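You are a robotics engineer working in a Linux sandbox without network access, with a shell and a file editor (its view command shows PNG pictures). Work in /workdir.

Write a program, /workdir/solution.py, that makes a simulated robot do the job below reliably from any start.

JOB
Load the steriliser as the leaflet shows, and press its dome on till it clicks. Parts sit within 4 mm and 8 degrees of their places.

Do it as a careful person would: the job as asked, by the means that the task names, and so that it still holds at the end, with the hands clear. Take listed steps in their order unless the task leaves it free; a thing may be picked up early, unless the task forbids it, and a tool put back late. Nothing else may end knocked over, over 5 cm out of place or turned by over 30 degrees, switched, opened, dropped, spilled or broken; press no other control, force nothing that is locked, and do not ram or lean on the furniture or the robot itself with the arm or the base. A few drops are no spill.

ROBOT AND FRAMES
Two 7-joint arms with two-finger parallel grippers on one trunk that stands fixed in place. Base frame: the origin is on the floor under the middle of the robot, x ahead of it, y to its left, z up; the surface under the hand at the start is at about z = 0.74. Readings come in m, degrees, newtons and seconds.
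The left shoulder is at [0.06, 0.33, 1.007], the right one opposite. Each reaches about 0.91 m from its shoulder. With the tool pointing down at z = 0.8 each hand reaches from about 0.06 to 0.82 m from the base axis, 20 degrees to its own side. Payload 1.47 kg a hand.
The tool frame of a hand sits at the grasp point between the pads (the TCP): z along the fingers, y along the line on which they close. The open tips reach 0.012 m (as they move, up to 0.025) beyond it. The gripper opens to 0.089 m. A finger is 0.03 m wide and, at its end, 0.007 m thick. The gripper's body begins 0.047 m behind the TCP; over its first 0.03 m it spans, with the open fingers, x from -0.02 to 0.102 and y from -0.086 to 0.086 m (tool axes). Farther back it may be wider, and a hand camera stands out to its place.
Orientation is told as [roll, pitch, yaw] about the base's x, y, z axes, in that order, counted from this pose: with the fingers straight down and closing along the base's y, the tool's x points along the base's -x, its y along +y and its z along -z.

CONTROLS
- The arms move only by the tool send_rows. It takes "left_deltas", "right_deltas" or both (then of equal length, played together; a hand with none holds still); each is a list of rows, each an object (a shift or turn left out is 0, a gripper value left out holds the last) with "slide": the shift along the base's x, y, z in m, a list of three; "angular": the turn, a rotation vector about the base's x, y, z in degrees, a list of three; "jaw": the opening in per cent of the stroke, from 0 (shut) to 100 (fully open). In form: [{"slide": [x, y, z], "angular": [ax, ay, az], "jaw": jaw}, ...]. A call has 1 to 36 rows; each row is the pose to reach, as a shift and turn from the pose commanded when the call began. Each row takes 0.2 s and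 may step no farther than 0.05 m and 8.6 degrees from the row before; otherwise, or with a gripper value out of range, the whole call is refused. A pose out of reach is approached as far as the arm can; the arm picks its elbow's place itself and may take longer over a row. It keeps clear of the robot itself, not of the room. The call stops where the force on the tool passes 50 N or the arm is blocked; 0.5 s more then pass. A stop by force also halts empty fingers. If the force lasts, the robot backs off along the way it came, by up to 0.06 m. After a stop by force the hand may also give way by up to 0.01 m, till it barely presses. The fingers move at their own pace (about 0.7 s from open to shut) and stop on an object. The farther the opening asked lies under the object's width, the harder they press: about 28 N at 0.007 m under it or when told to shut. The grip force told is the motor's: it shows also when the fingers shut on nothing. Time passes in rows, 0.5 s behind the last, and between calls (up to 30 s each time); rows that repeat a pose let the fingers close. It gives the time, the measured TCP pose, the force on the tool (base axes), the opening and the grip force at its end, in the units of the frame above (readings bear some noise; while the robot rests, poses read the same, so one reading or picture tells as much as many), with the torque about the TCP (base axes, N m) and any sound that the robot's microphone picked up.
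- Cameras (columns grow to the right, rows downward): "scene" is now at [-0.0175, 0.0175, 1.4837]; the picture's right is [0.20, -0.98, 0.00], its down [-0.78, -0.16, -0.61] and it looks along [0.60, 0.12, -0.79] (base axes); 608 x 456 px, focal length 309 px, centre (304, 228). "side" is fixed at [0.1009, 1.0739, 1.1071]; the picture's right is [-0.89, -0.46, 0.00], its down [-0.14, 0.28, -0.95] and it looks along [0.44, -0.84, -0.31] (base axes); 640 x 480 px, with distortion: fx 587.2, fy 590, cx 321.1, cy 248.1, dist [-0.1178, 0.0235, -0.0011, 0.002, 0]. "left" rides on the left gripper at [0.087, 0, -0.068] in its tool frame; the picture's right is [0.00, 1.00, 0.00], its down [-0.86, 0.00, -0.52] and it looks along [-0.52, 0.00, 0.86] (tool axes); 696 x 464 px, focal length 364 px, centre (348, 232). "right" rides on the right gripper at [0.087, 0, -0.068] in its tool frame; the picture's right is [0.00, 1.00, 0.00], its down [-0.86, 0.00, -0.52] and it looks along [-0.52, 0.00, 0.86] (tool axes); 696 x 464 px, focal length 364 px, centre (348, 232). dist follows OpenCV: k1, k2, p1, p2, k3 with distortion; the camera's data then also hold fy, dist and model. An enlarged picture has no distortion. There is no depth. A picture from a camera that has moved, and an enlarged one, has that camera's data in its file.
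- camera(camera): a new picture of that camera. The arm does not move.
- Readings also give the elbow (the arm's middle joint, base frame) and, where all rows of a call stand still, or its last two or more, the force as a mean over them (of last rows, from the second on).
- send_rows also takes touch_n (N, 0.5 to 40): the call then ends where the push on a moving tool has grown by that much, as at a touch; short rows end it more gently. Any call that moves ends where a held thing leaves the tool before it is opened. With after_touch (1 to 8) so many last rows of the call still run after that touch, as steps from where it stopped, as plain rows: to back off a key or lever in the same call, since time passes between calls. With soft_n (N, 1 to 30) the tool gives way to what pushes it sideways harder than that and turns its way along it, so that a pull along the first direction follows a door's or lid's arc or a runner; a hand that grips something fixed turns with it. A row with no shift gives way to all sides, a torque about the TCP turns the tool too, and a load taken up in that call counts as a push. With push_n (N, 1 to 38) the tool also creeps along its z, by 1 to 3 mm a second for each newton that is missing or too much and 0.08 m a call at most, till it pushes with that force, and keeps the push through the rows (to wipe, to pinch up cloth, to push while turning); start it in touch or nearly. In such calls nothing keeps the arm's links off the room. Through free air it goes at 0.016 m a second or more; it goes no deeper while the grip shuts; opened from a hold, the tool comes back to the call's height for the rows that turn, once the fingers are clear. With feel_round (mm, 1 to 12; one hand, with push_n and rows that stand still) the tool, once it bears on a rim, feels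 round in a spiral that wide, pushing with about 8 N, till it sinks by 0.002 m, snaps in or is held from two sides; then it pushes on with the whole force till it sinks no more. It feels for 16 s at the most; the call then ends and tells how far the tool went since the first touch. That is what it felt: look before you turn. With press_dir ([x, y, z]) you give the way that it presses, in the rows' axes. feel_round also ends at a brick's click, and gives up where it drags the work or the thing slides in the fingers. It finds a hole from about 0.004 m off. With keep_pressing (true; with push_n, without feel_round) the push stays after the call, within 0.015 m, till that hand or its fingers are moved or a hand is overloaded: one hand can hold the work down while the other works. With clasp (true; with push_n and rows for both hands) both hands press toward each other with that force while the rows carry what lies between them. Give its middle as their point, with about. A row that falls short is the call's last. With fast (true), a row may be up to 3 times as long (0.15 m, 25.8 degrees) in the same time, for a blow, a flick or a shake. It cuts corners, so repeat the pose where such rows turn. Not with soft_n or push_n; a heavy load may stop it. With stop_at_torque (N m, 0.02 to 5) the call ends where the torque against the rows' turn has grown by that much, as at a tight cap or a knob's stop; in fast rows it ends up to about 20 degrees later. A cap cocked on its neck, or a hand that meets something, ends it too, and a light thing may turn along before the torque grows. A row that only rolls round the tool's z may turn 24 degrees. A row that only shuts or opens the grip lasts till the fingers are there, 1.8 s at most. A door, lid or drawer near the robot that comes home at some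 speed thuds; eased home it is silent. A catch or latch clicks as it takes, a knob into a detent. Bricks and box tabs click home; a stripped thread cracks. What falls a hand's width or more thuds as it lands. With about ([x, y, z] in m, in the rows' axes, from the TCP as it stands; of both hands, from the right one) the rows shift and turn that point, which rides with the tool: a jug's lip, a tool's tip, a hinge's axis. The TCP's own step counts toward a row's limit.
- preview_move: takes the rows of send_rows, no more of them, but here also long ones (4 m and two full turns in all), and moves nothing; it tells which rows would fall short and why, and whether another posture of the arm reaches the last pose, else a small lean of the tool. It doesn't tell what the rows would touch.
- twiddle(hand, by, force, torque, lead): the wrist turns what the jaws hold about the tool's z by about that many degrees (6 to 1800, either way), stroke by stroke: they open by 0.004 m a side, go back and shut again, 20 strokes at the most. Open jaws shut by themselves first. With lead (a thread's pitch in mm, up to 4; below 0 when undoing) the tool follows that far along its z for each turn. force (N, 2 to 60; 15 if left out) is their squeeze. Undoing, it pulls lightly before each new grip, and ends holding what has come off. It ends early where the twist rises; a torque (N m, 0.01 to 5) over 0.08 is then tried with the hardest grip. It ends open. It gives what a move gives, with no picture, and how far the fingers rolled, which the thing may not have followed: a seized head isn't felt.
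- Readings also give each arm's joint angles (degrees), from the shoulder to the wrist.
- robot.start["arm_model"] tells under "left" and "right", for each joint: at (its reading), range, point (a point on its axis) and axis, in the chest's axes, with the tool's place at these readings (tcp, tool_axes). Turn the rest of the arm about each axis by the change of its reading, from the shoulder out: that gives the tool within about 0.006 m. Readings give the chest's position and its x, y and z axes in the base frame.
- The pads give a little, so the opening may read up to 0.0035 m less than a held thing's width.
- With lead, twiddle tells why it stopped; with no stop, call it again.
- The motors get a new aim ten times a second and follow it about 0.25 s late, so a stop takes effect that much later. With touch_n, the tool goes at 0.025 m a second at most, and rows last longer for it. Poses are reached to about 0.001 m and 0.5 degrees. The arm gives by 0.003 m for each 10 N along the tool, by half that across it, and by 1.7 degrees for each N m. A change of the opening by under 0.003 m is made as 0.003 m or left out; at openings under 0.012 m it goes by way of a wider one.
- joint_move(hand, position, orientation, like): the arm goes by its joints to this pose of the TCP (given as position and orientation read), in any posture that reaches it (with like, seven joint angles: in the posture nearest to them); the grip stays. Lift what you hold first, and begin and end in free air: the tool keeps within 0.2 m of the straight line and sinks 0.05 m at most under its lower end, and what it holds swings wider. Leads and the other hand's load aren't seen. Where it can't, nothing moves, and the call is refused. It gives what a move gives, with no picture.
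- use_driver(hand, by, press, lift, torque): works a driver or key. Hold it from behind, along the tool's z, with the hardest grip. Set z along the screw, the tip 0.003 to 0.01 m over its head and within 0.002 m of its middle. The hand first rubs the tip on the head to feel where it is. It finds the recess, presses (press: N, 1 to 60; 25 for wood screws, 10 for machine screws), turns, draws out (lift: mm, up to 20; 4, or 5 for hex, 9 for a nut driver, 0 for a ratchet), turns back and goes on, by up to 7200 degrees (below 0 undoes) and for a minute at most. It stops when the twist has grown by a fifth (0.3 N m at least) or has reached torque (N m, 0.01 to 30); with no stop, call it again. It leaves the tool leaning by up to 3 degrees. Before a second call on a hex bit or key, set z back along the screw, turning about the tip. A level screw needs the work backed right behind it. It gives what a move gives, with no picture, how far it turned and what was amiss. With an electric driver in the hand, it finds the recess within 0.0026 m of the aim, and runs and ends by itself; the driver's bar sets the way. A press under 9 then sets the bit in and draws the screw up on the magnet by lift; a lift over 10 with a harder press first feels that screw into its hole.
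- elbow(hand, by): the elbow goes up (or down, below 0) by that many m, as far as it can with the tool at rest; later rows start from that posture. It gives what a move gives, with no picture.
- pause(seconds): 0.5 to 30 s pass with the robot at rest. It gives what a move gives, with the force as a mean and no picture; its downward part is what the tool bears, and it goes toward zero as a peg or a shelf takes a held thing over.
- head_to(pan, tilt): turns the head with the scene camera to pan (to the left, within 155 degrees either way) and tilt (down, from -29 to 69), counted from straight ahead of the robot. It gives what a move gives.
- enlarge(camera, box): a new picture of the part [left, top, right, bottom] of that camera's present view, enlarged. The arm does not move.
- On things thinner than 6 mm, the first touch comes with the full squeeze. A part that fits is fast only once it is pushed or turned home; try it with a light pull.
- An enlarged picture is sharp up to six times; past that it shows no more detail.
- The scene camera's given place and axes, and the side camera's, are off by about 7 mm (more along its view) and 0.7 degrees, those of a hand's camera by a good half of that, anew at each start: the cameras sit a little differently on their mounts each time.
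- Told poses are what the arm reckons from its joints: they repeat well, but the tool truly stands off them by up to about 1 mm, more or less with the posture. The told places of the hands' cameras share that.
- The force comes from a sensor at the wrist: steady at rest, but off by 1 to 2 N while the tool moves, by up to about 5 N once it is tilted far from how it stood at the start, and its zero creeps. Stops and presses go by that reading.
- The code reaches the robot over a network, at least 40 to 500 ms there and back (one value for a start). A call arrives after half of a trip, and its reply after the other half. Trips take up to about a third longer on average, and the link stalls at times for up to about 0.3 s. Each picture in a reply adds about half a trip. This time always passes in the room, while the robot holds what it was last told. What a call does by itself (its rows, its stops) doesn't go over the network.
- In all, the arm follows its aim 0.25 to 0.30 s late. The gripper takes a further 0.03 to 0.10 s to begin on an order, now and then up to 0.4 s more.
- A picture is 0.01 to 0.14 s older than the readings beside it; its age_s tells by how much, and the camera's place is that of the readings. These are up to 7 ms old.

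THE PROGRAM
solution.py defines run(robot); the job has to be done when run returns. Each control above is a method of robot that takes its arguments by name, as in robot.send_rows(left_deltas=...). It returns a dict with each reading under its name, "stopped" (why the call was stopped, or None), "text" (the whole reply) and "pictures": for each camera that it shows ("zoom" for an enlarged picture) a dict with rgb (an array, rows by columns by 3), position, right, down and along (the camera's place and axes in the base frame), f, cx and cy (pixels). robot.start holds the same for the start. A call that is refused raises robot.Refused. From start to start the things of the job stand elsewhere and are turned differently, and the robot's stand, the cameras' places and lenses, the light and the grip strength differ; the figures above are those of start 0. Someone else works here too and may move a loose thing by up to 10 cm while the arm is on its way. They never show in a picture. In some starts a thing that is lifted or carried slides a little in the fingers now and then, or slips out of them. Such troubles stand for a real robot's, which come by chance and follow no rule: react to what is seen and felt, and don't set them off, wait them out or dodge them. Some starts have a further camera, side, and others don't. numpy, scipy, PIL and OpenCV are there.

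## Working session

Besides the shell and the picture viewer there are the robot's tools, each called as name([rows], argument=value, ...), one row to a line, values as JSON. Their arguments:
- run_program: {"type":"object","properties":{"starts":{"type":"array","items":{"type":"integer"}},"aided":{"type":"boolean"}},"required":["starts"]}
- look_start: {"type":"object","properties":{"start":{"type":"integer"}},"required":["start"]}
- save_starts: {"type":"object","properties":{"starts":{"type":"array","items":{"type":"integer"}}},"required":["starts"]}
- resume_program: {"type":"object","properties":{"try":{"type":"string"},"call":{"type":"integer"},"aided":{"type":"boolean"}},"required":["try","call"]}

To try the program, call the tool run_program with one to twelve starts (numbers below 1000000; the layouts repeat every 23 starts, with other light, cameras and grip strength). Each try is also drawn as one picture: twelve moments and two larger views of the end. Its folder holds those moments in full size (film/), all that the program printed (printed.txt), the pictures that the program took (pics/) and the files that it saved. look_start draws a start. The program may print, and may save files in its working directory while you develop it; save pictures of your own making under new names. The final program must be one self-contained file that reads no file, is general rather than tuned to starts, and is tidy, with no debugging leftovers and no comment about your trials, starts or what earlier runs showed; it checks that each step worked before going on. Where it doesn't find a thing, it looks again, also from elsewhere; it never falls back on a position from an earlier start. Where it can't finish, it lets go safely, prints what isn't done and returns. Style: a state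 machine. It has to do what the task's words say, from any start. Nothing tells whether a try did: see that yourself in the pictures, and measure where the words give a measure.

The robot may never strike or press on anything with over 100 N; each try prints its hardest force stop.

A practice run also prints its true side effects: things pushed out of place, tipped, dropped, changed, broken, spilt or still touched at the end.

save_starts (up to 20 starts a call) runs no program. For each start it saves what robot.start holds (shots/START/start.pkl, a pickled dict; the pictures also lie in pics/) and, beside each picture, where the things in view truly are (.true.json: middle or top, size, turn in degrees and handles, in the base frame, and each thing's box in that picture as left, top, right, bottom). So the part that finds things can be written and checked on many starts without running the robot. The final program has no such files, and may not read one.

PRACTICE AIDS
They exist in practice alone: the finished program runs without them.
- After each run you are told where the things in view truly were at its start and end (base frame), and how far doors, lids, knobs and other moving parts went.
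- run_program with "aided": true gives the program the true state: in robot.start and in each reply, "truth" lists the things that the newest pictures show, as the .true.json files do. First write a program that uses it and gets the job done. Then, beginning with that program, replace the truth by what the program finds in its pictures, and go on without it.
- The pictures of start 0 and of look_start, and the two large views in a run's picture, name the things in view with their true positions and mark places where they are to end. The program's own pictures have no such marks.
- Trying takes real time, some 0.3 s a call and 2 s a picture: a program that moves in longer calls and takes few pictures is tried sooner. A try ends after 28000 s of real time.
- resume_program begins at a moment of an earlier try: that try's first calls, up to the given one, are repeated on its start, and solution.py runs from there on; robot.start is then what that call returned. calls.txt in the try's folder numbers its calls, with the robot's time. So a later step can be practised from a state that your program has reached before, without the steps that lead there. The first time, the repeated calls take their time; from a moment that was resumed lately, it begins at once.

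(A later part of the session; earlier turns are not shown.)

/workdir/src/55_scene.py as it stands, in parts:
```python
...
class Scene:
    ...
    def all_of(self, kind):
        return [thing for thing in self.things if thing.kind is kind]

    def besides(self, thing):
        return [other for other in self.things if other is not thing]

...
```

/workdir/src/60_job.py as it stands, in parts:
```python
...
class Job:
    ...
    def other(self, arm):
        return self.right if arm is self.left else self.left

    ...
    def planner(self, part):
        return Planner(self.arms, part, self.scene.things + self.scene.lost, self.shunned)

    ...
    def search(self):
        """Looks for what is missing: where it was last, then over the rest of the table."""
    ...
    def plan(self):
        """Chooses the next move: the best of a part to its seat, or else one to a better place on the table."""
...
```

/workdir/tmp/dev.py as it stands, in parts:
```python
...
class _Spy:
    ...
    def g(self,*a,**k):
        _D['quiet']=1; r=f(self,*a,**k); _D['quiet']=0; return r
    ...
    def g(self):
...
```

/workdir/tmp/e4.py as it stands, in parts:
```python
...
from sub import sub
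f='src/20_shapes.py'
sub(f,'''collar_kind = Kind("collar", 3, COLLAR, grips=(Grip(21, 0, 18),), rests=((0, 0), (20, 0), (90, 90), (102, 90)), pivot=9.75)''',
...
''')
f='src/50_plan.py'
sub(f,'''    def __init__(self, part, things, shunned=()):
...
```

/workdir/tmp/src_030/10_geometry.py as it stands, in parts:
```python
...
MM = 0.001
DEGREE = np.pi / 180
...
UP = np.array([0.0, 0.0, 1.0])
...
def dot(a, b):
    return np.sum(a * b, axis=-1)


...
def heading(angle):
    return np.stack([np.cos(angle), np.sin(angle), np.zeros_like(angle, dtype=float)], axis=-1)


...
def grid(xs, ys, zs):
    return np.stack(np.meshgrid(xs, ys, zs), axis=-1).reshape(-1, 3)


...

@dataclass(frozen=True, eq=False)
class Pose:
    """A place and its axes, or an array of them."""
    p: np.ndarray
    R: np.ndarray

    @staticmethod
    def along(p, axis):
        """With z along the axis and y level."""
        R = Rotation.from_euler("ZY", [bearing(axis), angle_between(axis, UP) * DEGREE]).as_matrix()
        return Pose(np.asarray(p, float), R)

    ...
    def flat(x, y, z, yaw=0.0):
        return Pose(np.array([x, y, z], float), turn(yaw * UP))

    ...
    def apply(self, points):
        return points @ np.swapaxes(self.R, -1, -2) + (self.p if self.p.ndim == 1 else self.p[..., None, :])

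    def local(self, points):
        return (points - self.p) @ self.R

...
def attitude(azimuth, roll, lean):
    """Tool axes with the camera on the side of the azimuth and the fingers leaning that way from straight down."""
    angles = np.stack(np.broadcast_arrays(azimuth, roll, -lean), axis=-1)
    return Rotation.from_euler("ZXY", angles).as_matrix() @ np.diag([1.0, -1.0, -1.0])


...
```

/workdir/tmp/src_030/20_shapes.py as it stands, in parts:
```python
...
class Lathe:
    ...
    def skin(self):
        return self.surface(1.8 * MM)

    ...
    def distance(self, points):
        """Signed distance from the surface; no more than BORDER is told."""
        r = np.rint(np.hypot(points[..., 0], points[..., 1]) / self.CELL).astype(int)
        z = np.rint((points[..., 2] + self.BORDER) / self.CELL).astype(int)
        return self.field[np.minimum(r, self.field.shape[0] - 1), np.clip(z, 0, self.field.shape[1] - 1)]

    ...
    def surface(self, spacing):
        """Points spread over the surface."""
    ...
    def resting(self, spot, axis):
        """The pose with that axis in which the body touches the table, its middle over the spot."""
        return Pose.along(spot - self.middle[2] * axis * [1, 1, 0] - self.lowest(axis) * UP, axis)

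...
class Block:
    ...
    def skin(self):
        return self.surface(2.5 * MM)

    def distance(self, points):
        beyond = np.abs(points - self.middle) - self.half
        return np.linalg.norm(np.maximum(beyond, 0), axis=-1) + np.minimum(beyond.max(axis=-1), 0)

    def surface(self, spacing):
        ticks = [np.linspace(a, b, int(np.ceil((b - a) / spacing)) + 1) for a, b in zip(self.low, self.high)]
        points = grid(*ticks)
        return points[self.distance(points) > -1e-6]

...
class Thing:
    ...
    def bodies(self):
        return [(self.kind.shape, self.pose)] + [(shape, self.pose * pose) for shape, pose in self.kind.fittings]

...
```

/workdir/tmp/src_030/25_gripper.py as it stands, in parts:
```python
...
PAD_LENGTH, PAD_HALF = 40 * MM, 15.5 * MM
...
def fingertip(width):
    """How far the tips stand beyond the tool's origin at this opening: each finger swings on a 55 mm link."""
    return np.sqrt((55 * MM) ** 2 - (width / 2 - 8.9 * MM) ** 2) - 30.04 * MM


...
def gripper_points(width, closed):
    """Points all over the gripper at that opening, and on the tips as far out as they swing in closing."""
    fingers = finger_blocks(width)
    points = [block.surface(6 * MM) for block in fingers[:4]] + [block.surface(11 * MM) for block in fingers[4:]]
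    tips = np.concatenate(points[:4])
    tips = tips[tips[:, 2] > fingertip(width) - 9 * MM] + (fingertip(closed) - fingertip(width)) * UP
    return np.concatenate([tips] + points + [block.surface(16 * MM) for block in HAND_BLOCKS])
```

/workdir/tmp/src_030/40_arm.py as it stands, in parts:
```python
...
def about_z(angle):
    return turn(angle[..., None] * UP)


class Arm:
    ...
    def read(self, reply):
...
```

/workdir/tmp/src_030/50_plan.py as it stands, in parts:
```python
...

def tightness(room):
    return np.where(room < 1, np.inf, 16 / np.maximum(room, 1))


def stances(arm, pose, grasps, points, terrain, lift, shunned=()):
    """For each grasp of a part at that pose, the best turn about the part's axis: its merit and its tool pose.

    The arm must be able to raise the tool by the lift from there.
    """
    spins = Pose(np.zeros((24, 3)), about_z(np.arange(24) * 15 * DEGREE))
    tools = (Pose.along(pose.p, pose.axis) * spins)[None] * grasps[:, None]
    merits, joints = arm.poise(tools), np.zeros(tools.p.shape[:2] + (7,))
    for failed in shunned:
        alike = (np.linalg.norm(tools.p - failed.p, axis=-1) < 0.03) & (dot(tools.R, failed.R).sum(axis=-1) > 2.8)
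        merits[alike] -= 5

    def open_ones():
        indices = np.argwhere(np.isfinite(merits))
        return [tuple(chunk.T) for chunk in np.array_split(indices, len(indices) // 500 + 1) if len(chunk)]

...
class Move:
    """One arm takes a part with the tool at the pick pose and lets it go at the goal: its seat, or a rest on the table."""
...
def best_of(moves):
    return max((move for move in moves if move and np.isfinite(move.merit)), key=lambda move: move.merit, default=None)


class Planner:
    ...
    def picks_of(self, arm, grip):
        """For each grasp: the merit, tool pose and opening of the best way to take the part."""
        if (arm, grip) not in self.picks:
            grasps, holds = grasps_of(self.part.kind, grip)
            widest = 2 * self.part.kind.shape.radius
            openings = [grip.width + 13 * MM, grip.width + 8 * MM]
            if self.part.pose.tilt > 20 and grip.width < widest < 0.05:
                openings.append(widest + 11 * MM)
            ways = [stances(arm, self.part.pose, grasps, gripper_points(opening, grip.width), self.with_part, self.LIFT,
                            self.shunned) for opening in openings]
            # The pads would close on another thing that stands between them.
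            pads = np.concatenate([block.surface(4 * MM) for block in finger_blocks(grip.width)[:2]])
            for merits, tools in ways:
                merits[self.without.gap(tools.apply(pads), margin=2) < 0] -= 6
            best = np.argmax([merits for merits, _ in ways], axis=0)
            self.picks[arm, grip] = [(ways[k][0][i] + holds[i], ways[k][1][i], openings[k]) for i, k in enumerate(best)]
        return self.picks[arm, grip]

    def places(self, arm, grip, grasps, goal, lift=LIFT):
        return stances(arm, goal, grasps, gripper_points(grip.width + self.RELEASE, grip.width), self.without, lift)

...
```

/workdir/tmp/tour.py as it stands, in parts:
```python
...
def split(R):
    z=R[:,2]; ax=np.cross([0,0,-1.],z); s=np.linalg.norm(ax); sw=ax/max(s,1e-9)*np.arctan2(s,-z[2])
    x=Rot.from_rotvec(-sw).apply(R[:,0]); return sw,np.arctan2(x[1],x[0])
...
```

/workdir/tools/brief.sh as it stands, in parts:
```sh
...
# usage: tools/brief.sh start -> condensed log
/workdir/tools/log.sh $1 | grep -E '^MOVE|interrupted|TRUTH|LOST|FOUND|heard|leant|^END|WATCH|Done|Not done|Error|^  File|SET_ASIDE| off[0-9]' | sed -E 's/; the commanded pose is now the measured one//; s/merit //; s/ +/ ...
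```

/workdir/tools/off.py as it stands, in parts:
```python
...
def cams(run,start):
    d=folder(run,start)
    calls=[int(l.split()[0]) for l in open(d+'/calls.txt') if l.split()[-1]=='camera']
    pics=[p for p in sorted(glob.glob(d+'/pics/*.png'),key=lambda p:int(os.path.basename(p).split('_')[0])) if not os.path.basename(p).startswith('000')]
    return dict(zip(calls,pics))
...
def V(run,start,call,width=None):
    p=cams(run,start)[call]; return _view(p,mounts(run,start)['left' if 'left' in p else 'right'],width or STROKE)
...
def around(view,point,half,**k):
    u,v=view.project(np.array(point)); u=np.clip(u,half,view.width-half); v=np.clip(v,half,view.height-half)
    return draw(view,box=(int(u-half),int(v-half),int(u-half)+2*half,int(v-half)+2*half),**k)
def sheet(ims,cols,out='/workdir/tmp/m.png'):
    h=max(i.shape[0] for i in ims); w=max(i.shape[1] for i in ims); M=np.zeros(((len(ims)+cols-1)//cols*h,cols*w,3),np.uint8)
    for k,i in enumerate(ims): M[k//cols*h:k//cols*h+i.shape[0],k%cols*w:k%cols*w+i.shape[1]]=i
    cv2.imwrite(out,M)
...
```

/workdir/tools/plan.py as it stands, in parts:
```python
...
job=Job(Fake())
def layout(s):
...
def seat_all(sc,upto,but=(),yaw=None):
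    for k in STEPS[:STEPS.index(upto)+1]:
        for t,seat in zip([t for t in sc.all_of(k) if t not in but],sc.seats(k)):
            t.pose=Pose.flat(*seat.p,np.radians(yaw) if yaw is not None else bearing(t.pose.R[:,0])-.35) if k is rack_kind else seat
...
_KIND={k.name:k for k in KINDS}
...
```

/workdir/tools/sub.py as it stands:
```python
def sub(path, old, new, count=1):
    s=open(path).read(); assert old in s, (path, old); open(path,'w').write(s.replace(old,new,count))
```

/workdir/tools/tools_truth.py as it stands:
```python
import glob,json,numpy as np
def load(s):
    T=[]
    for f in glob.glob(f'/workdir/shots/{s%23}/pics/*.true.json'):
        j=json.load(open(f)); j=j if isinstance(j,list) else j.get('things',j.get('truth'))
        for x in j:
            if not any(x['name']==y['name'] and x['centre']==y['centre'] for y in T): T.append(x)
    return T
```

```bash
cd /workdir && cat > tmp/v207.py <<'E'
exec(open('/workdir/tools/plan.py').read())
C=cams(32,207); ns=[n for n in C if 261<n<=276]; print(ns)
sheet([around(V(32,207,n),[.645,.19,.78],150,zoom=1.5) for n in ns[:6]],3)
E
python3 tmp/v207.py
```

```text
[266, 268, 270, 272, 274, 276]
```

View /workdir/tmp/m.png

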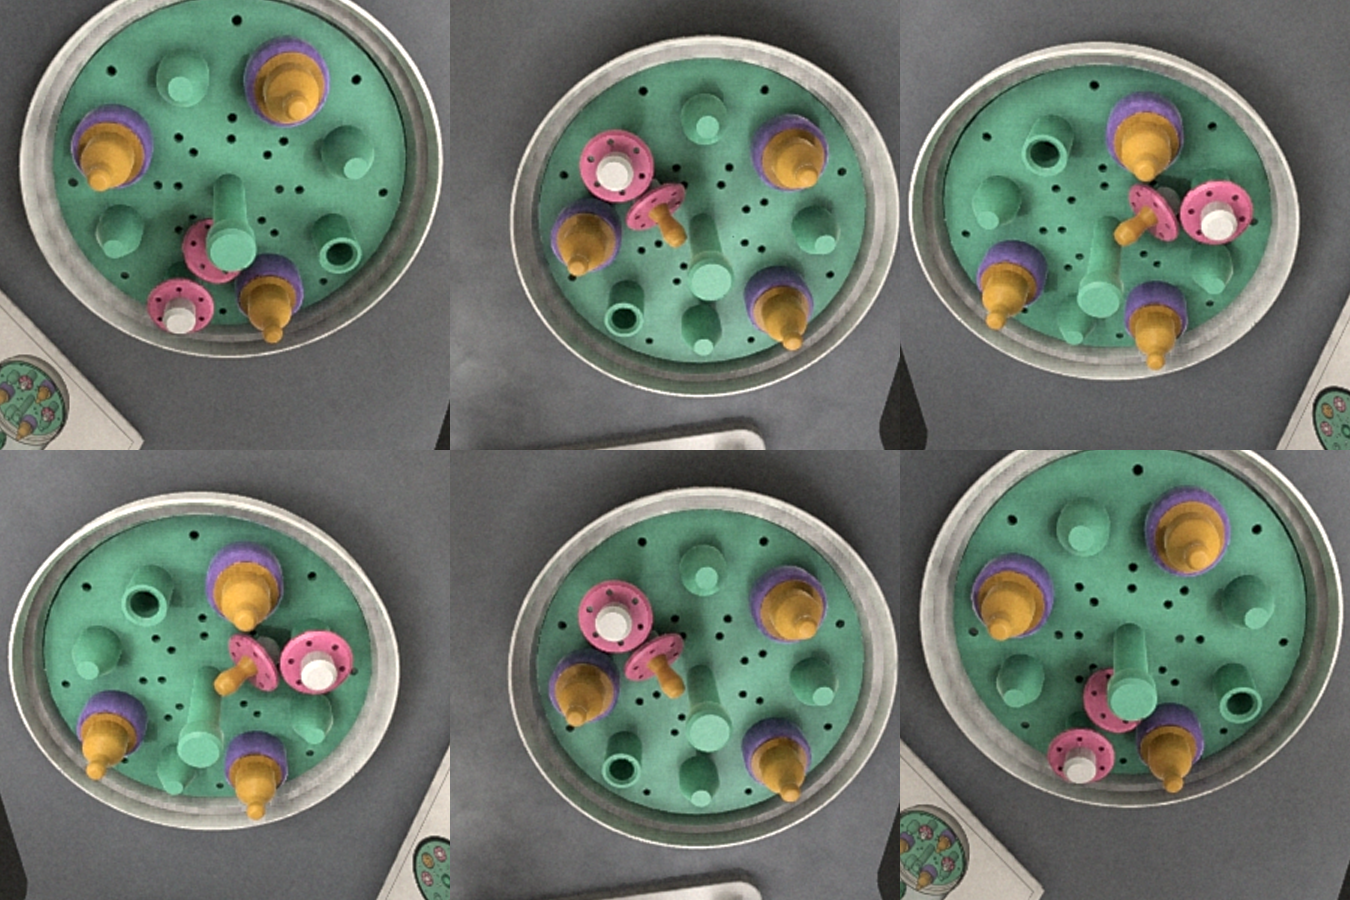

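```bash
cd /workdir && for r in 17 18 19 21 22 29 31 32; do python3 tools/line.py $r 2>/dev/null | grep -E "held thing|he!|left the fingers|Not done" | sed "s/^/$r /" | sed -E 's/stopped (in row [0-9]+ )?\((left|right) hand\): (held thing |he)/SLIP/g' | cut -c1-330; done; grep -l -E "held thing left|left the fingers" runs/023*/printed.txt runs/030*/printed.txt | wc -l; ls -d runs/0{17,18,19,21,22,29,31,32}_* | wc -l
```

```text
17 5: R c ~thud !carry@67:SLIP! Lcol c c c t t t s s b b b D' P ~snap | DONE | END 397 679.5 cpu 117 real 940
17 12: R c c c t !grasp@148:SLIP! Ltea t !grasp@166:fingers did not close on part! Ltea t !grasp@192:SLIP! Ltea t t !grasp@236:SLIP! Ltea t t s s130>72' s60' b b b D P ~snap | DONE | END 503 919.3 cpu 121 real 1128
18 1: R c ~thud !carry@68:SLIP! Lcol c !grasp@85:fingers did not close on part! Lcol c c c180>90 ~thud !carry@161:stopped in row 28 (left hand): h! Lcol c180>90 c92 t t' t' s40' s41 b' b b D' P ~snap | DONE | END 486 929.5 cpu 136 real 1192
18 2: R>0(-114) !carry@49:row 1 steps farther than a row c! ASIDE ASIDE ASIDE ASIDE | Not done: rack, collar, teat, soother, bottle, dome, dome not clicked  | END 62 157.9 cpu 56 real 320
18 15: R c c c t !grasp@137:SLIP! Ltea t t t s s58 b b90 b180>90 Lbot b D P ~snap | DONE | END 417 674.0 cpu 103 real 949
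18 16: R c c c t t' t' !carry@200:SLIPld thing! s s b Lbot b b b90>90 Lbot b90>90 b89 D' P ~snap | DONE | END 458 770.0 cpu 120 real 1067
18 18: R c' c' c110>90' Lcol c134>90' ASIDE ASIDE ASIDE ASIDE ASIDE | Not done: collar, teat, soother, bottle, dome, dome not clicked home | END 135 247.0 cpu 59 real 399
18 19: R !grasp@34:SLIP! Lrac R !grasp@52:SLIP! Lrac R c c' c' t !set_down@193:part met something on way down! !set_down@200:part met something on way down! !set_down@208:part met something on way down! ASIDE t !set_down@242:stopped in row 10 (left hand): h! ASIDE t t !set_down@298:part met something on way down! !set_down@305:p
19 36: R c c c' t t !grasp@170:SLIP! Ltea t' !grasp@190:stopped in row 4 (right hand): h! Ltea t' t108>38 !carry@238:SLIP! Ltea t108>38' t s58 s b b b D !grasp@436:SLIP! Ldom D' P ~snap | DONE | END 506 862.4 cpu 132 real 1210
19 37: R c ASIDE c c c t !grasp@165:SLIP! Ltea t !grasp@189:SLIP! t t t' !grasp@259:stopped in row 2 (right hand): h! Ltea t' !grasp@283:stopped in row 2 (right hand): h! s s b b b D' P ~snap | DONE | END 500 829.9 cpu 135 real 1203
21 33: R c c c' t t' t' s s !carry@252:SLIP! ~thud Lsoo Msoo Msoo Msoo Msoo Msoo Msoo Msoo Msoo Msoo UNBLOCK | Not done: soother, bottle, dome, dome not clicked home | END 312 526.9 cpu 77 real 709
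21 40: R c c c' t t t' s58' s' b !carry@284:SLIP! Lbot b b b91>90 b88 D' P ~snap | DONE | END 442 730.5 cpu 100 real 993
21 49: R R c c' c !grasp@128:SLIP! Lcol c t t' t' s s b b b' D' P ~snap | DONE | END 437 754.2 cpu 107 real 994
22 46: R c c c t t ~thud !carry@168:SLIP! Ltea t t109>38 t s s58' b b b91 D' P ~snap | DONE | END 453 857.4 cpu 100 real 1097
22 51: R c c c t !grasp@152:SLIP! Ltea t t t s s b b b D' P ~snap | DONE | END 430 759.8 cpu 111 real 998
22 53: R !carry@47:SLIP! Lrac R c !grasp@101:SLIP! Lcol c c c t t t' s s b b b !carry@389:SLIP! Lbot b D' P ~snap | DONE | END 485 930.7 cpu 115 real 1143
22 59: R c c !carry@99:SLIP! Lcol c c' t !grasp@183:fingers did not close on part! Ltea t t ~thud !carry@236:SLIP! Ltea t' t109>38 t s57 s b b b D P ~snap | DONE | END 504 857.0 cpu 117 real 1106
22 64: !survey@11:arm does not reach its pose! !survey@18:arm does not reach its pose! !survey@25:arm does not reach its pose! !survey@32:arm does not reach its pose! !survey@39:arm does not reach its pose! !survey@46:arm does not reach its pose! !survey@53:arm does not reach its pose! !survey@60:arm does not reach its pose! !su
29 70: R !grasp@45:SLIP! Lrac R c c c' t !carry@174:SLIP! Ltea t' t' !grasp@226:fingers did not close on part! Ltea t' s40' s40 b' b b D' P ~snap | DONE | END 469 857.8 cpu 100 real 972
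31 88: R !carry@44:SLIP! Lrac R c c c' t t t' s s b b' b D' P ~snap | DONE | END 420 760.8 cpu 109 real 841
31 103: Mbot R c c c t t t' s !grasp@231:fingers did not close on part! Lsoo s s58>59' s59 b b b90>90 b88 D !grasp@432:SLIP! Ldom D P ~snap | DONE | END 504 940.4 cpu 99 real 1009
32 205: R c c c t !carry@154:SLIP! Ltea t !grasp@172:fingers did not close on part! Ltea t t !grasp@227:SLIP! Ltea t !grasp@249:SLIP! Ltea t !grasp@267:SLIP! Ltea t t s s b b b180>90 Lbot b D' P ~snap | DONE | END 524 863.0 cpu 110 real 1014
32 207: R c c c t t t' s !carry@223:SLIP! Lsoo s59' UNBLOCK Lsoo UNBLOCK Lsoo UNBLOCK Lsoo UNBLOCK Lsoo UNBLOCK Lsoo UNBLOCK Lsoo UNBLOCK Lsoo UNBLOCK Lsoo UNBLOCK | Not done: soother, bottle, dome, dome not clicked home | END 313 517.6 cpu 86 real 683
32 209: R c ~thud !carry@76:SLIP! Lcol Ldom c c c180>90' c92 t t t' s58 s40 b b b D' P ~snap | DONE | END 460 749.9 cpu 106 real 987
5
82
```

```bash
cd /workdir && grep -v '^$' runs/032_start205/printed.txt | awk '/MOVE.*teat/{f=1} /MOVE.*soother/{f=0} f' | grep -v -E "fit#.* s0\.[0-5]" | cut -c1-200 | sed 's/; the commanded pose is now the measured one//' | head -130
```

```text
MOVE #143 t244 left teat at [ 0.554 -0.084  0.76 ] T0 -> [0.772 0.213 0.781] T0 merit -9.9 r12.7 open 38 att [-38.  -0.  10.] cpu2.2
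APPROACH #143 t244
    fit#146 teat e[-1.0 -0.8 0.5] T0/0 moved[-0.3 -0.2 -0.1] 0.1deg s1.00
      #149 send_ l n1 p[0.5577, -0.0868, 0.7729] w0.0219 g3.5 F[-0.2, 0.2, 0.6] 
    held#152 teat e[-0.5 -1.0 1.1] T0/0 moved[-0.5 -0.5 1.1] 0.2deg s0.92 n1
      #154 joint l n1 p[0.5574, -0.0887, 0.8389] w0.0208 g0.0 F[-0.9, -0.2, 0.8] stopped (left hand): the held thing left the tool
carry interrupted: stopped (left hand): the held thing left the tool
RECOVER #154 t262
    LOST teat e[-0.3 -1.3 -50.0] T0/0 [ 0.554 -0.084  0.759]
SEARCH #157 t266
    TRUTH#163 teat is at [0.554, -0.083, 0.759] T0
    FOUND ['teat e[-1.1 -1.3 0.7] T0/0[ 0.553 -0.084  0.76 ]'] MISSING []
MOVE #167 t283 left teat at [ 0.553 -0.084  0.76 ] T0 -> [0.772 0.213 0.781] T0 merit -9.9 r12.7 open 38 att [-37.   0.  10.] cpu1.6
APPROACH #167 t283
    fit#172 teat e[-1.2 -1.0 0.6] T0/0 moved[-0.0 0.3 -0.1] 0.1deg s1.00
grasp interrupted: the fingers did not close on the part
RECOVER #179 t303
    LOST teat e[-1.2 -1.0 0.6] T0/0 [ 0.553 -0.084  0.76 ]
SEARCH #181 t306
    TRUTH#187 teat is at [0.551, -0.157, 0.759] T0
    FOUND ['teat e[-1.2 -1.0 0.7] T0/0[ 0.55  -0.158  0.76 ]'] MISSING []
MOVE #191 t322 left teat at [ 0.55  -0.158  0.76 ] T0 -> [0.772 0.213 0.781] T0 merit -10.0 r12.7 open 38 att [-36.   0.  10.] cpu1.7
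APPROACH #191 t322
    fit#196 teat e[-1.2 -0.9 0.6] T0/0 moved[0.0 0.1 -0.1] 0.1deg s1.00
      #199 send_ l n1 p[0.5542, -0.1608, 0.7739] w0.0205 g6.5 F[-0.2, -0.1, 1.3] 
    held#207 teat e[-1.2 -0.8 1.0] T0/0 moved[-0.4 -0.6 0.2] 0.1deg s0.82 n1
    held#210 teat e[-0.4 -1.2 0.0] T1/0 moved[-0.2 -0.0 -0.5] 0.6deg s0.85 n1
    fit#210 rack e[-1.0 -1.7 0.1] T0/0 y-0.4 moved[0.2 0.5 0.3] 0.1deg s0.86
    fit#219 rack e[-0.8 -1.6 -0.0] T0/0 y-0.4 moved[0.2 0.1 -0.1] 0.0deg s0.87
    fit#219 teat e[-0.3 -1.3 -0.4] T0/0 moved[0.2 0.0 0.2] 0.1deg s1.00
MOVE #219 t364 left teat at [ 0.515 -0.233  0.76 ] T0 -> [0.689 0.267 0.781] T0 merit -9.6 r12.7 open 38 att [-55.  -0.  10.] cpu1.1
APPROACH #219 t364
    fit#222 teat e[-1.5 -1.0 0.7] T0/0 moved[0.1 0.3 -0.1] 0.1deg s1.00
      #227 send_ l n1 p[0.5169, -0.2351, 0.7727] w0.0227 g4.4 F[-0.4, 0.1, 0.4] stopped in row 1 (left hand): the held thing left the tool
grasp interrupted: stopped in row 1 (left hand): the held thing left the tool
RECOVER #227 t377
    LOST teat e[-1.5 -1.0 0.7] T0/0 [ 0.516 -0.233  0.76 ]
SEARCH #229 t380
    TRUTH#235 teat is at [0.516, -0.233, 0.759] T0
    FOUND ['teat e[-1.3 -1.2 0.8] T0/0[ 0.515 -0.234  0.76 ]'] MISSING []
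MOVE #239 t397 left teat at [0.71  0.007 0.759] T0 -> [0.689 0.267 0.781] T0 merit -9.7 r12.7 open 38 att [-20.  -0.  10.] cpu1.1
APPROACH #239 t397
    fit#244 teat e[-1.1 -1.2 0.6] T0/0 moved[-0.6 -0.1 0.1] 0.1deg s1.00
      #247 send_ l n1 p[0.714, 0.0047, 0.7735] w0.0184 g19.7 F[-0.2, 0.2, 0.3] 
      #249 send_ l n4 p[0.7136, 0.0049, 0.8227] w0.0197 g0.1 F[-0.4, 0.3, 0.0] stopped in row 4 (left hand): the held thing left the tool
grasp interrupted: stopped in row 4 (left hand): the held thing left the tool
RECOVER #249 t417
    LOST teat e[-1.3 -1.4 0.0] T0/0 [0.709 0.007 0.759]
SEARCH #252 t420
    TRUTH#257 teat is at [0.707, 0.001, 0.759] T0
    FOUND ['teat e[-0.6 -1.5 0.6] T0/0[ 0.706 -0.     0.76 ]'] MISSING []
MOVE #261 t433 left teat at [ 0.706 -0.     0.76 ] T0 -> [0.689 0.267 0.781] T0 merit -9.7 r12.7 open 38 att [-12.  -0.  10.] cpu1.1
APPROACH #261 t433
    fit#264 teat e[-0.9 -1.2 0.5] T0/0 moved[-0.3 0.3 -0.1] 0.1deg s1.00
      #267 send_ l n1 p[0.7087, -0.0005, 0.7729] w0.0227 g4.6 F[-0.2, 0.2, 0.6] stopped in row 1 (left hand): the held thing left the tool
grasp interrupted: stopped in row 1 (left hand): the held thing left the tool
RECOVER #267 t446
    LOST teat e[-0.9 -1.2 0.5] T0/0 [ 0.706 -0.     0.76 ]
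SEARCH #269 t448
    FOUND ['teat e[-0.6 -1.5 0.5] T0/0[ 0.706 -0.001  0.759]'] MISSING []
MOVE #279 t466 left teat at [ 0.706 -0.001  0.759] T0 -> [0.689 0.267 0.781] T0 merit -9.8 r12.7 open 38 att [-52.   0.  10.] cpu1.2
APPROACH #279 t466
    fit#285 teat e[-0.8 -1.6 0.4] T0/0 moved[-0.2 -0.1 -0.1] 0.1deg s1.00
      #288 send_ l n1 p[0.707, -0.002, 0.7725] w0.0184 g19.7 F[0.0, 0.1, 0.9] 
    held#291 teat e[-0.1 -1.5 1.4] T0/0 moved[-0.6 -0.7 0.9] 0.5deg s0.95 n1
    held#295 teat e[0.5 -0.8 2.2] T1/0 moved[-0.7 0.5 0.4] 0.5deg s0.65 n1
    fit#295 rack e[-0.7 -1.6 0.2] T0/0 y-0.4 moved[0.2 -0.0 0.2] 0.1deg s0.80
      #298 send_ l n7 p[0.6901, 0.2678, 0.8139] w0.0248 g15.4 F[0.0, 0.3, 1.2] TOUCH M[-0.06, -0.03, 0.02]
    fit#302 rack e[-1.0 -1.9 -0.0] T0/0 y-0.4 moved[-0.4 -0.2 -0.2] 0.0deg s0.90
    fit#302 teat e[-0.9 -2.3 -0.6] T0/0 moved[-0.6 -0.8 0.2] 0.1deg s1.00
MOVE #302 t504 left teat at [ 0.515 -0.234  0.76 ] T0 -> [0.666 0.139 0.782] T0 merit -10.0 r12.7 open 38 att [-20.  -0.  10.] cpu0.7
APPROACH #302 t504
    fit#305 teat e[-1.5 -1.0 0.7] T0/0 moved[-0.2 0.2 -0.1] 0.1deg s1.00
      #309 send_ l n1 p[0.5188, -0.2354, 0.7737] w0.0184 g18.9 F[-0.5, 0.3, 1.4] 
    held#312 teat e[-1.0 -1.2 0.9] T0/0 moved[-0.3 -0.5 0.8] 0.4deg s0.87 n1
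    held#314 teat e[-1.0 -0.7 0.5] T0/0 moved[0.2 -0.2 -0.2] 0.0deg s0.91 n1
    fit#314 rack e[-1.1 -1.5 -0.2] T0/0 y-0.4 moved[-0.0 0.4 -0.2] 0.1deg s0.88
      #316 send_ l n8 p[0.6689, 0.1364, 0.82] w0.0224 g4.3 F[-0.1, 0.6, 0.9] TOUCH M[-0.05, 0.0, 0.0]
    fit#320 rack e[-1.1 -0.9 -0.2] T0/0 y0.3 moved[-1.0 -0.4 -0.0] 0.1deg s0.91
    fit#320 teat e[-1.4 -1.1 -0.5] T0/0 moved[-0.5 0.7 0.1] 0.1deg s1.00
INSPECT #320 t530
    rack off1.1 T0; collar off0.3 T0; collar off1.2 T0; collar off0.6 T0; teat off1.0 T0; teat off1.3 T0; teat off1.1 T0
```

```bash
cd /workdir && python3 - <<'E'
import glob,re
for d in sorted(glob.glob('runs/02[129]_*')+glob.glob('runs/03[12]_*')):
    L=[l for l in open(d+'/printed.txt').read().split('\n') if l]
    out=[];cur=None
    for l in L:
        if l.startswith('MOVE'):
            cur=[] if ' teat ' in l else None
            if cur is not None: out.append(cur)
        elif cur is not None and l.startswith('      #'):
            m=re.search(r'(send_|joint|pause) . n(\d+) .* w([\d.]+) g([\d.]+)',l)
            if m: cur.append(f"{float(m[3])*1000:.1f}/{float(m[4]):.0f}"+('L' if 'left the tool' in l else 'T' if 'TOUCH' in l else ''))
    print(d[5:],' | '.join(' '.join(c) for c in out if c))
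E
```

```text
021_start23 22.4/4 | 22.0/3 24.8/10T | 22.4/4
021_start24 22.1/4 | 21.6/4 24.7/14T | 22.3/4 24.5/12T
021_start25 22.9/4 | 22.6/4 25.2/14T | 22.6/4
021_start27 22.4/4 | 22.4/5 | 22.4/4
021_start29 22.3/3 24.8/13T | 22.0/4 25.1/12T | 22.3/4 24.8/14T
021_start33 22.4/4 24.7/10T | 22.4/4 | 22.4/4 25.5/12T
021_start38 22.3/5 | 22.3/4 22.3/4T | 22.1/4 24.5/9T
021_start39 21.8/5 25.0/11T | 21.8/4 | 22.2/3 25.0/12T
021_start40 22.3/5 | 22.3/4 25.2/10T | 22.3/4
021_start41 22.1/3 24.7/12T | 22.1/4 25.2/11T | 25.2/13 25.2/13T | 22.4/3 24.7/11T
021_start42 22.4/4 | 21.9/4 24.8/11T | 21.9/3 24.8/10T
021_start49 22.0/2 | 22.3/4 24.8/10T | 22.3/4
022_start46 21.8/3 | 21.8/5 20.4/0L | 21.8/3 21.8/3T | 21.8/4 21.5/3T | 21.8/4 25.5/17T
022_start50 22.4/7 25.7/15T | 22.4/5 25.2/13T | 22.4/5
022_start51 21.5/4 20.3/0L | 21.8/4 | 21.8/4 25.4/12T | 21.5/3 25.4/13T
022_start53 22.0/4 | 22.4/4 | 22.4/4
022_start54 22.4/3 24.9/10T | 22.4/4 | 22.0/4
022_start55 22.6/4 | 22.9/4 | 22.6/5 25.2/13T
022_start57 22.0/4 24.8/11T | 22.3/3 | 22.3/4 24.5/8T
022_start58 22.1/5 | 22.1/4 | 22.1/4 24.4/9T
022_start59 21.2/10 | 22.0/5 | 21.6/17 20.0/0L | 21.6/10 24.8/15T | 22.0/6 21.6/5T | 21.2/20
022_start60 22.1/4 | 22.3/3 | 22.3/5 25.5/14T
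022_start64 
022_start65 22.3/3 | 22.3/3 | 22.3/4 25.6/13T
029_start20 38.9/0T | 22.1/6 | 22.5/6 25.2/17T | 22.9/4
029_start22 22.5/5 | 22.5/4 25.2/15T | 22.5/4
029_start43 22.0/4 25.3/16T | 25.5/17T | 21.6/6
029_start44 22.3/4 24.8/9T | 22.9/3 25.6/12T | 22.3/4 22.9/5T
029_start45 22.4/4 | 22.4/4 | 22.1/4
029_start66 22.1/4 | 22.3/4 | 22.1/3 24.8/11T
029_start67 22.4/4 25.1/11T | 22.4/4 | 21.9/4 25.1/12T
029_start68 22.4/5 25.3/11T | 22.7/2 25.0/12T | 22.4/4
029_start69 22.0/3 24.8/10T | 22.3/3 25.6/12T | 22.3/4
029_start70 21.6/8 20.4/0L | 21.6/4 24.4/11T | 21.6/7 | 22.0/6 25.2/16T
031_start103 21.6/8 | 22.0/4 22.0/4T | 22.0/4 24.4/9T
031_start80 19.2/22 | 22.1/4 25.0/10T | 22.1/5
031_start83 22.1/8 24.8/13T | 22.1/5 | 22.1/9
031_start88 22.3/4 24.9/14T | 22.0/5 24.9/14T | 22.0/6 25.5/15T
032_start200 22.1/5 | 22.1/5 22.1/4T | 22.1/5
032_start201 22.3/4 | 22.1/4 | 22.1/4 24.8/11T
032_start202 22.0/4 25.6/16T | 22.4/4 | 22.0/4 24.8/12T
032_start203 22.4/5 | 22.0/4 24.8/12T | 22.0/4 25.6/16T
032_start204 21.8/7 25.2/17T | 21.8/4 25.2/15T | 24.8/16T
032_start205 21.9/4 20.8/0L | 20.5/6 | 22.7/4L | 18.4/20 19.7/0L | 22.7/5L | 18.4/20 24.8/15T | 18.4/19 22.4/4T
032_start206 22.3/4 | 22.3/5 25.2/12T | 22.3/4
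032_start207 22.5/4 24.8/10T | 22.5/5 25.3/11T | 22.5/4
032_start208 22.7/5 | 22.4/4 | 22.4/5 24.9/10T
032_start209 22.4/4 | 22.4/5 | 22.4/5
032_start210 22.1/4 | 22.1/4 25.3/11T | 22.3/4
032_start80 19.2/22 25.3/14T | 22.1/4 | 22.1/6
```

```bash
cd /workdir && cat > tools/fallen.py <<'E'
"""random rests of a part on the rack's plate; how many can be taken"""
exec(open('/workdir/tools/plan.py').read())
def case(kind,rng,lay=None):
    sc=layout(int(rng.integers(20)) if lay is None else lay)
    part=sc.all_of(kind)[-1]; n=rng.integers(kind.count)
    seat_all(sc,kind,but=sc.all_of(kind)[n:])
    rack=sc.all_of(rack_kind)[0]; others=sc.besides(part)
    tilts={soother_kind:[59,129],collar_kind:[0,90,180],teat_kind:[0,108,108],bottle_kind:[90]}[kind]
    tilt=rng.choice(tilts)
    for _ in range(3000):
        spot=rack.pose.p+4*MM*UP+0.1*np.sqrt(rng.random())*heading(rng.random()*6.283)
        axis=np.sin(tilt*DEGREE)*heading(rng.random()*6.283)+np.cos(tilt*DEGREE)*UP
        pose=kind.shape.resting(spot,axis); pts=pose.apply(kind.shape.skin[::3])
        if all(sh.distance(p.local(pts)).min()>-.6*MM for o in others if np.linalg.norm(o.middle-spot)<.2 for sh,p in o.bodies()):
            part.pose=pose; return sc,part
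    return case(kind,rng,lay)
if __name__=='__main__':
    rng=np.random.default_rng(int(sys.argv[2]))
    kind=_KIND[sys.argv[1]]; res=[]
    for i in range(int(sys.argv[3])):
        sc,part=case(kind,rng); rack=sc.all_of(rack_kind)[0]
        ok=bool(job.planner(part).holds); res.append((round(part.pose.tilt),round(np.linalg.norm((part.middle-rack.middle)[:2])*1000),ok))
    print(kind.name,sum(r[2] for r in res),'of',len(res),sorted(res))
E
(python3 tools/fallen.py soother 1 30; python3 tools/fallen.py collar 1 30) > tmp/f1.txt 2>&1 & python3 tools/fallen.py teat 1 30 > tmp/f2.txt 2>&1; wait; cat tmp/f1.txt tmp/f2.txt | sed 's/True/Y/g; s/False/-/g; s/, /,/g'; pip list 2>/dev/null | grep -i -E "mujoco|bullet|trimesh"; for r in 017 018 019 021 022 029 031 032; do grep -h -A6 -E "carry interrupted: stop|set_down interrupted: stop" runs/${r}_*/printed.txt | grep -E "TRUTH" | sed "s/^/$r/"; done
```

```text
soother 3 of 30 [(59,24,-),(59,28,-),(59,29,-),(59,29,-),(59,33,Y),(59,34,-),(59,36,-),(59,36,-),(59,36,-),(59,36,-),(59,36,-),(59,38,-),(59,39,-),(59,41,-),(59,45,Y),(59,61,-),(59,90,-),(59,90,-),(59,90,Y),(129,27,-),(129,30,-),(129,31,-),(129,31,-),(129,32,-),(129,37,-),(129,37,-),(129,38,-),(129,42,-),(129,89,-),(129,90,-)]
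collar 27 of 30 [(0,30,Y),(0,31,Y),(0,31,Y),(0,33,Y),(0,34,Y),(0,34,Y),(0,36,Y),(0,37,Y),(0,40,Y),(90,20,Y),(90,27,Y),(90,27,Y),(90,29,Y),(90,30,Y),(90,31,-),(90,33,Y),(90,34,Y),(90,44,Y),(90,60,Y),(90,86,-),(90,87,Y),(90,89,Y),(180,31,Y),(180,32,Y),(180,35,Y),(180,36,Y),(180,36,Y),(180,37,-),(180,37,Y),(180,38,Y)]
teat 8 of 30 [(0,33,Y),(0,34,Y),(0,36,Y),(0,36,Y),(0,36,Y),(0,37,-),(0,37,Y),(0,40,Y),(0,41,Y),(108,28,-),(108,28,-),(108,28,-),(108,29,-),(108,31,-),(108,32,-),(108,33,-),(108,36,-),(108,37,-),(108,37,-),(108,38,-),(108,38,-),(108,40,-),(108,44,-),(108,77,-),(108,81,-),(108,86,-),(108,90,-),(108,90,-),(108,92,-),(108,96,-)]
017    TRUTH#75 collar is at [0.555, -0.213, 0.75] T0
018    TRUTH#167 collar is at [0.523, 0.151, 0.75] T180
018    TRUTH#547 teat is at [0.648, 0.183, 0.751] T108
019    TRUTH#247 teat is at [0.456, -0.164, 0.751] T109
021    TRUTH#259 soother is at [0.428, -0.299, 0.014] T59
021    TRUTH#290 bottle is at [0.778, 0.5, 0.765] T90
022    TRUTH#174 teat is at [0.607, 0.011, 0.751] T109
022    TRUTH#55 rack is at [0.79, 0.479, 0.779] T0
022    TRUTH#395 bottle is at [0.62, 0.353, 0.796] T0
022    TRUTH#108 collar is at [0.465, -0.018, 0.75] T0
022    TRUTH#244 teat is at [0.494, -0.121, 0.751] T108
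029    TRUTH#181 teat is at [0.706, 0.07, 0.801] T0
031    TRUTH#51 rack is at [0.605, 0.256, 0.779] T0
032    TRUTH#163 teat is at [0.554, -0.083, 0.759] T0
032    TRUTH#229 soother is at [0.655, 0.198, 0.782] T129
032    TRUTH#84 collar is at [0.613, -0.199, 0.75] T180
032    TRUTH#84 dome is at [0.776, -0.225, 0.819] T0
```

```bash
cd /workdir && cp -r src tmp/src_032 && sed -n 120,132p src/10_geometry.py && python3 - <<'E'
import sys; sys.path.insert(0,'tools')
from sub import sub
p='src/20_shapes.py'
sub(p,'''@dataclass(frozen=True, eq=False)
class Kind:''','''@dataclass(frozen=True, eq=False)
class Pinch:
    """A rough hold on whatever of a part comes between the pads, good only for fishing it out of a tight spot."""
    width: float
    middle: np.ndarray
    soft = False
    squeezed = 1.5 * MM


@dataclass(frozen=True, eq=False)
class Kind:''')
p='src/50_plan.py'
sub(p,'''def tightness(room):''','''def pinches_of(part):
    """Tool poses whose pads close on some upper piece of the part as it lies, with their widths and merits."""
    R = attitude(*(DEGREE * grid(np.arange(0, 360, 12), [-18, 0, 18], [-18, 0, 18, 36]).T))
    x, y, z = np.moveaxis((part.pose.apply(part.kind.shape.surface(2 * MM)) - part.middle) @ R, -1, 0)
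    rows, found = np.arange(len(R)), []
    for side, depth in product(np.arange(-20, 21, 4) * MM, np.array([7, 10, 14, 18, 23]) * MM):
        tip = z.min(axis=1) + depth
        inside = np.minimum(PAD_HALF - np.abs(x - side), tip[:, None] - z)
        (first, last), (low, high) = ([np.argmin(np.where(inside > margin, sign * y, 1), axis=1) for sign in (1, -1)]
                                      for margin in (-MM, 3 * MM))
        width = y[rows, last] - y[rows, first]
        # The part would be squeezed out if a pad's edge bore on a slope, and spun if the pads did not oppose each other.
        slope = np.maximum(y[rows, low] - y[rows, first], y[rows, last] - y[rows, high]) / (4 * MM)
        skew = np.hypot(x[rows, low] - x[rows, high], z[rows, low] - z[rows, high]) / (width + 5 * MM)
        good = (inside.max(axis=1) > 5 * MM) & (slope < 0.8) & (skew < 0.9) & (width > 2 * MM) & (width < 0.06)
        spots = np.column_stack([np.full(len(R), side), y[rows, first] + width / 2, tip - fingertip(width)])
        merits = -(slope / 0.35) ** 2 - (skew / 0.35) ** 2 - 30 * MM / np.maximum(inside.max(axis=1), MM)
        found.append((part.middle + dot(R, spots[:, None])[good], R[good], width[good], merits[good]))
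    places, R, widths, merits = map(np.concatenate, zip(*found))
    return Pose(places, R), widths, merits


def spun(pose, grasps):
    """The tool poses for each grasp (given in the frame of that pose) and each turn about the pose's axis."""
    spins = Pose(np.zeros((24, 3)), about_z(np.arange(24) * 15 * DEGREE))
    return (Pose.along(pose.p, pose.axis) * spins)[None] * grasps[:, None]


def tightness(room):''')
sub(p,'''def stances(arm, pose, grasps, points, terrain, lift, shunned=()):
    """For each grasp of a part at that pose, the best turn about the part's axis: its merit and its tool pose.

    The arm must be able to raise the tool by the lift from there.
    """
    spins = Pose(np.zeros((24, 3)), about_z(np.arange(24) * 15 * DEGREE))
    tools = (Pose.along(pose.p, pose.axis) * spins)[None] * grasps[:, None]
''','''def stances(arm, tools, points, terrain, lift, shunned=()):
    """The best of each row of tool poses, and its merit. The arm must be able to raise the tool by the lift from there."""
''')
sub(p,'''            ways = [stances(arm, self.part.pose, grasps, gripper_points(opening, grip.width), self.with_part, self.LIFT,
                            self.shunned) for opening in openings]''','''            ways = [stances(arm, spun(self.part.pose, grasps), gripper_points(opening, grip.width), self.with_part, self.LIFT,
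                            self.shunned) for opening in openings]''')
sub(p,'return stances(arm, goal, grasps, gripper_points','return stances(arm, spun(goal, grasps), gripper_points')
s=open(p).read().rstrip('\n')+'''

    def fish_out(self, spots):
        """A move that pinches the part anyhow and lays it on the table as it lay."""
        part, moves = self.part, []
        tools, widths, holds = pinches_of(part)
        sizes = np.ceil(widths / (3 * MM)) * 3 * MM
        for arm, size in product(self.arms, np.unique(sizes) if spots else []):
            opening, these = size + 6 * MM, sizes == size
            points = gripper_points(opening, size)
            merits, picks = stances(arm, tools[these][:, None], points, self.with_part, self.LIFT, self.shunned)
            best = np.argmax(merits + holds[these])
            merit, pick = merits[best] + holds[these][best], picks[best]
            if np.isfinite(merit):
                foot = part.kind.shape.resting(np.zeros(3), part.pose.axis).p - part.pose.p
                merits, places = stances(arm, Pose.flat(0, 0, 0)[None], points, self.without, self.LIFT) if 0 else ([0], [pick])
                grip = Pinch(size + 2 * MM, part.pose.local(pick.p))
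                moves.append(Move(merit, arm, part, grip, opening, pick, part.pose, part.pose))
        return best_of(moves)
'''
open(p,'w').write(s)
E
python3 - <<'E'
import sys; sys.path.insert(0,'/workdir/tools')
from sub import sub
sub('/workdir/tools/fallen.py',"ok=bool(job.planner(part).holds); res.append((round(part.pose.tilt),round(np.linalg.norm((part.middle-rack.middle)[:2])*1000),ok))",
"pl=job.planner(part); ok=bool(pl.holds); t0=time.time(); m=None if ok else pl.fish_out([1]); res.append((round(part.pose.tilt),round(np.linalg.norm((part.middle-rack.middle)[:2])*1000),'Y' if ok else f'{m.merit:.0f}w{m.grip.width*1000:.0f}' if m else '-'))")
sub('/workdir/tools/fallen.py',"sum(r[2] for r in res)","sum(r[2]!='-' for r in res)")
sub('/workdir/tools/fallen.py',"sorted(res))","' '.join(f'{a}/{b}:{c}' for a,b,c in sorted(res)),f'{time.time()-t0:.1f}s')")
E
(python3 tools/fallen.py soother 1 30; python3 tools/fallen.py collar 1 30) > tmp/f1.txt 2>&1 & python3 tools/fallen.py teat 1 30 > tmp/f2.txt 2>&1; wait; cat tmp/f1.txt tmp/f2.txt
```

```text
    def angle_to(self, other):
        return np.degrees(Rotation.from_matrix(other.R @ np.swapaxes(self.R, -1, -2)).magnitude())


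def attitude(azimuth, roll, lean):
    """Tool axes with the camera on the side of the azimuth and the fingers leaning that way from straight down."""
    angles = np.stack(np.broadcast_arrays(azimuth, roll, -lean), axis=-1)
    return Rotation.from_euler("ZXY", angles).as_matrix() @ np.diag([1.0, -1.0, -1.0])


def attitude_angles(R):
    """Azimuth, roll and lean of tool axes."""
    return bearing(R[..., 1]) + np.pi / 2, -np.arcsin(np.clip(R[..., 2, 1], -1, 1)), np.arctan2(R[..., 2, 0], -R[..., 2, 2])
soother 30 of 30 59/24:-8w35 59/28:-8w35 59/29:-7w35 59/29:-8w44 59/33:Y 59/34:-8w35 59/36:-12w44 59/36:-8w35 59/36:-8w38 59/36:-9w35 59/36:-9w38 59/38:-11w35 59/39:-8w35 59/41:-12w32 59/45:Y 59/61:-7w35 59/90:-10w35 59/90:-10w35 59/90:Y 129/27:-8w41 129/30:-10w38 129/31:-8w41 129/31:-8w44 129/32:-8w41 129/37:-9w41 129/37:-9w41 129/38:-9w17 129/42:-10w44 129/89:-8w41 129/90:-9w17 1.1s
collar 30 of 30 0/30:Y 0/31:Y 0/31:Y 0/33:Y 0/34:Y 0/34:Y 0/36:Y 0/37:Y 0/40:Y 90/20:Y 90/27:Y 90/27:Y 90/29:Y 90/30:Y 90/31:-8w47 90/33:Y 90/34:Y 90/44:Y 90/60:Y 90/86:-9w44 90/87:Y 90/89:Y 180/31:Y 180/32:Y 180/35:Y 180/36:Y 180/36:Y 180/37:-12w44 180/37:Y 180/38:Y 0.0s
teat 30 of 30 0/33:Y 0/34:Y 0/36:Y 0/36:Y 0/36:Y 0/37:-9w29 0/37:Y 0/40:Y 0/41:Y 108/28:-8w38 108/28:-8w38 108/28:-8w38 108/29:-10w35 108/31:-8w38 108/32:-11w26 108/33:-9w38 108/36:-13w32 108/37:-10w35 108/37:-12w38 108/38:-10w44 108/38:-12w26 108/40:-12w38 108/44:-14w35 108/77:-14w38 108/81:-17w35 108/86:-13w29 108/90:-12w38 108/90:-13w35 108/92:-12w35 108/96:-12w35 0.0s
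```

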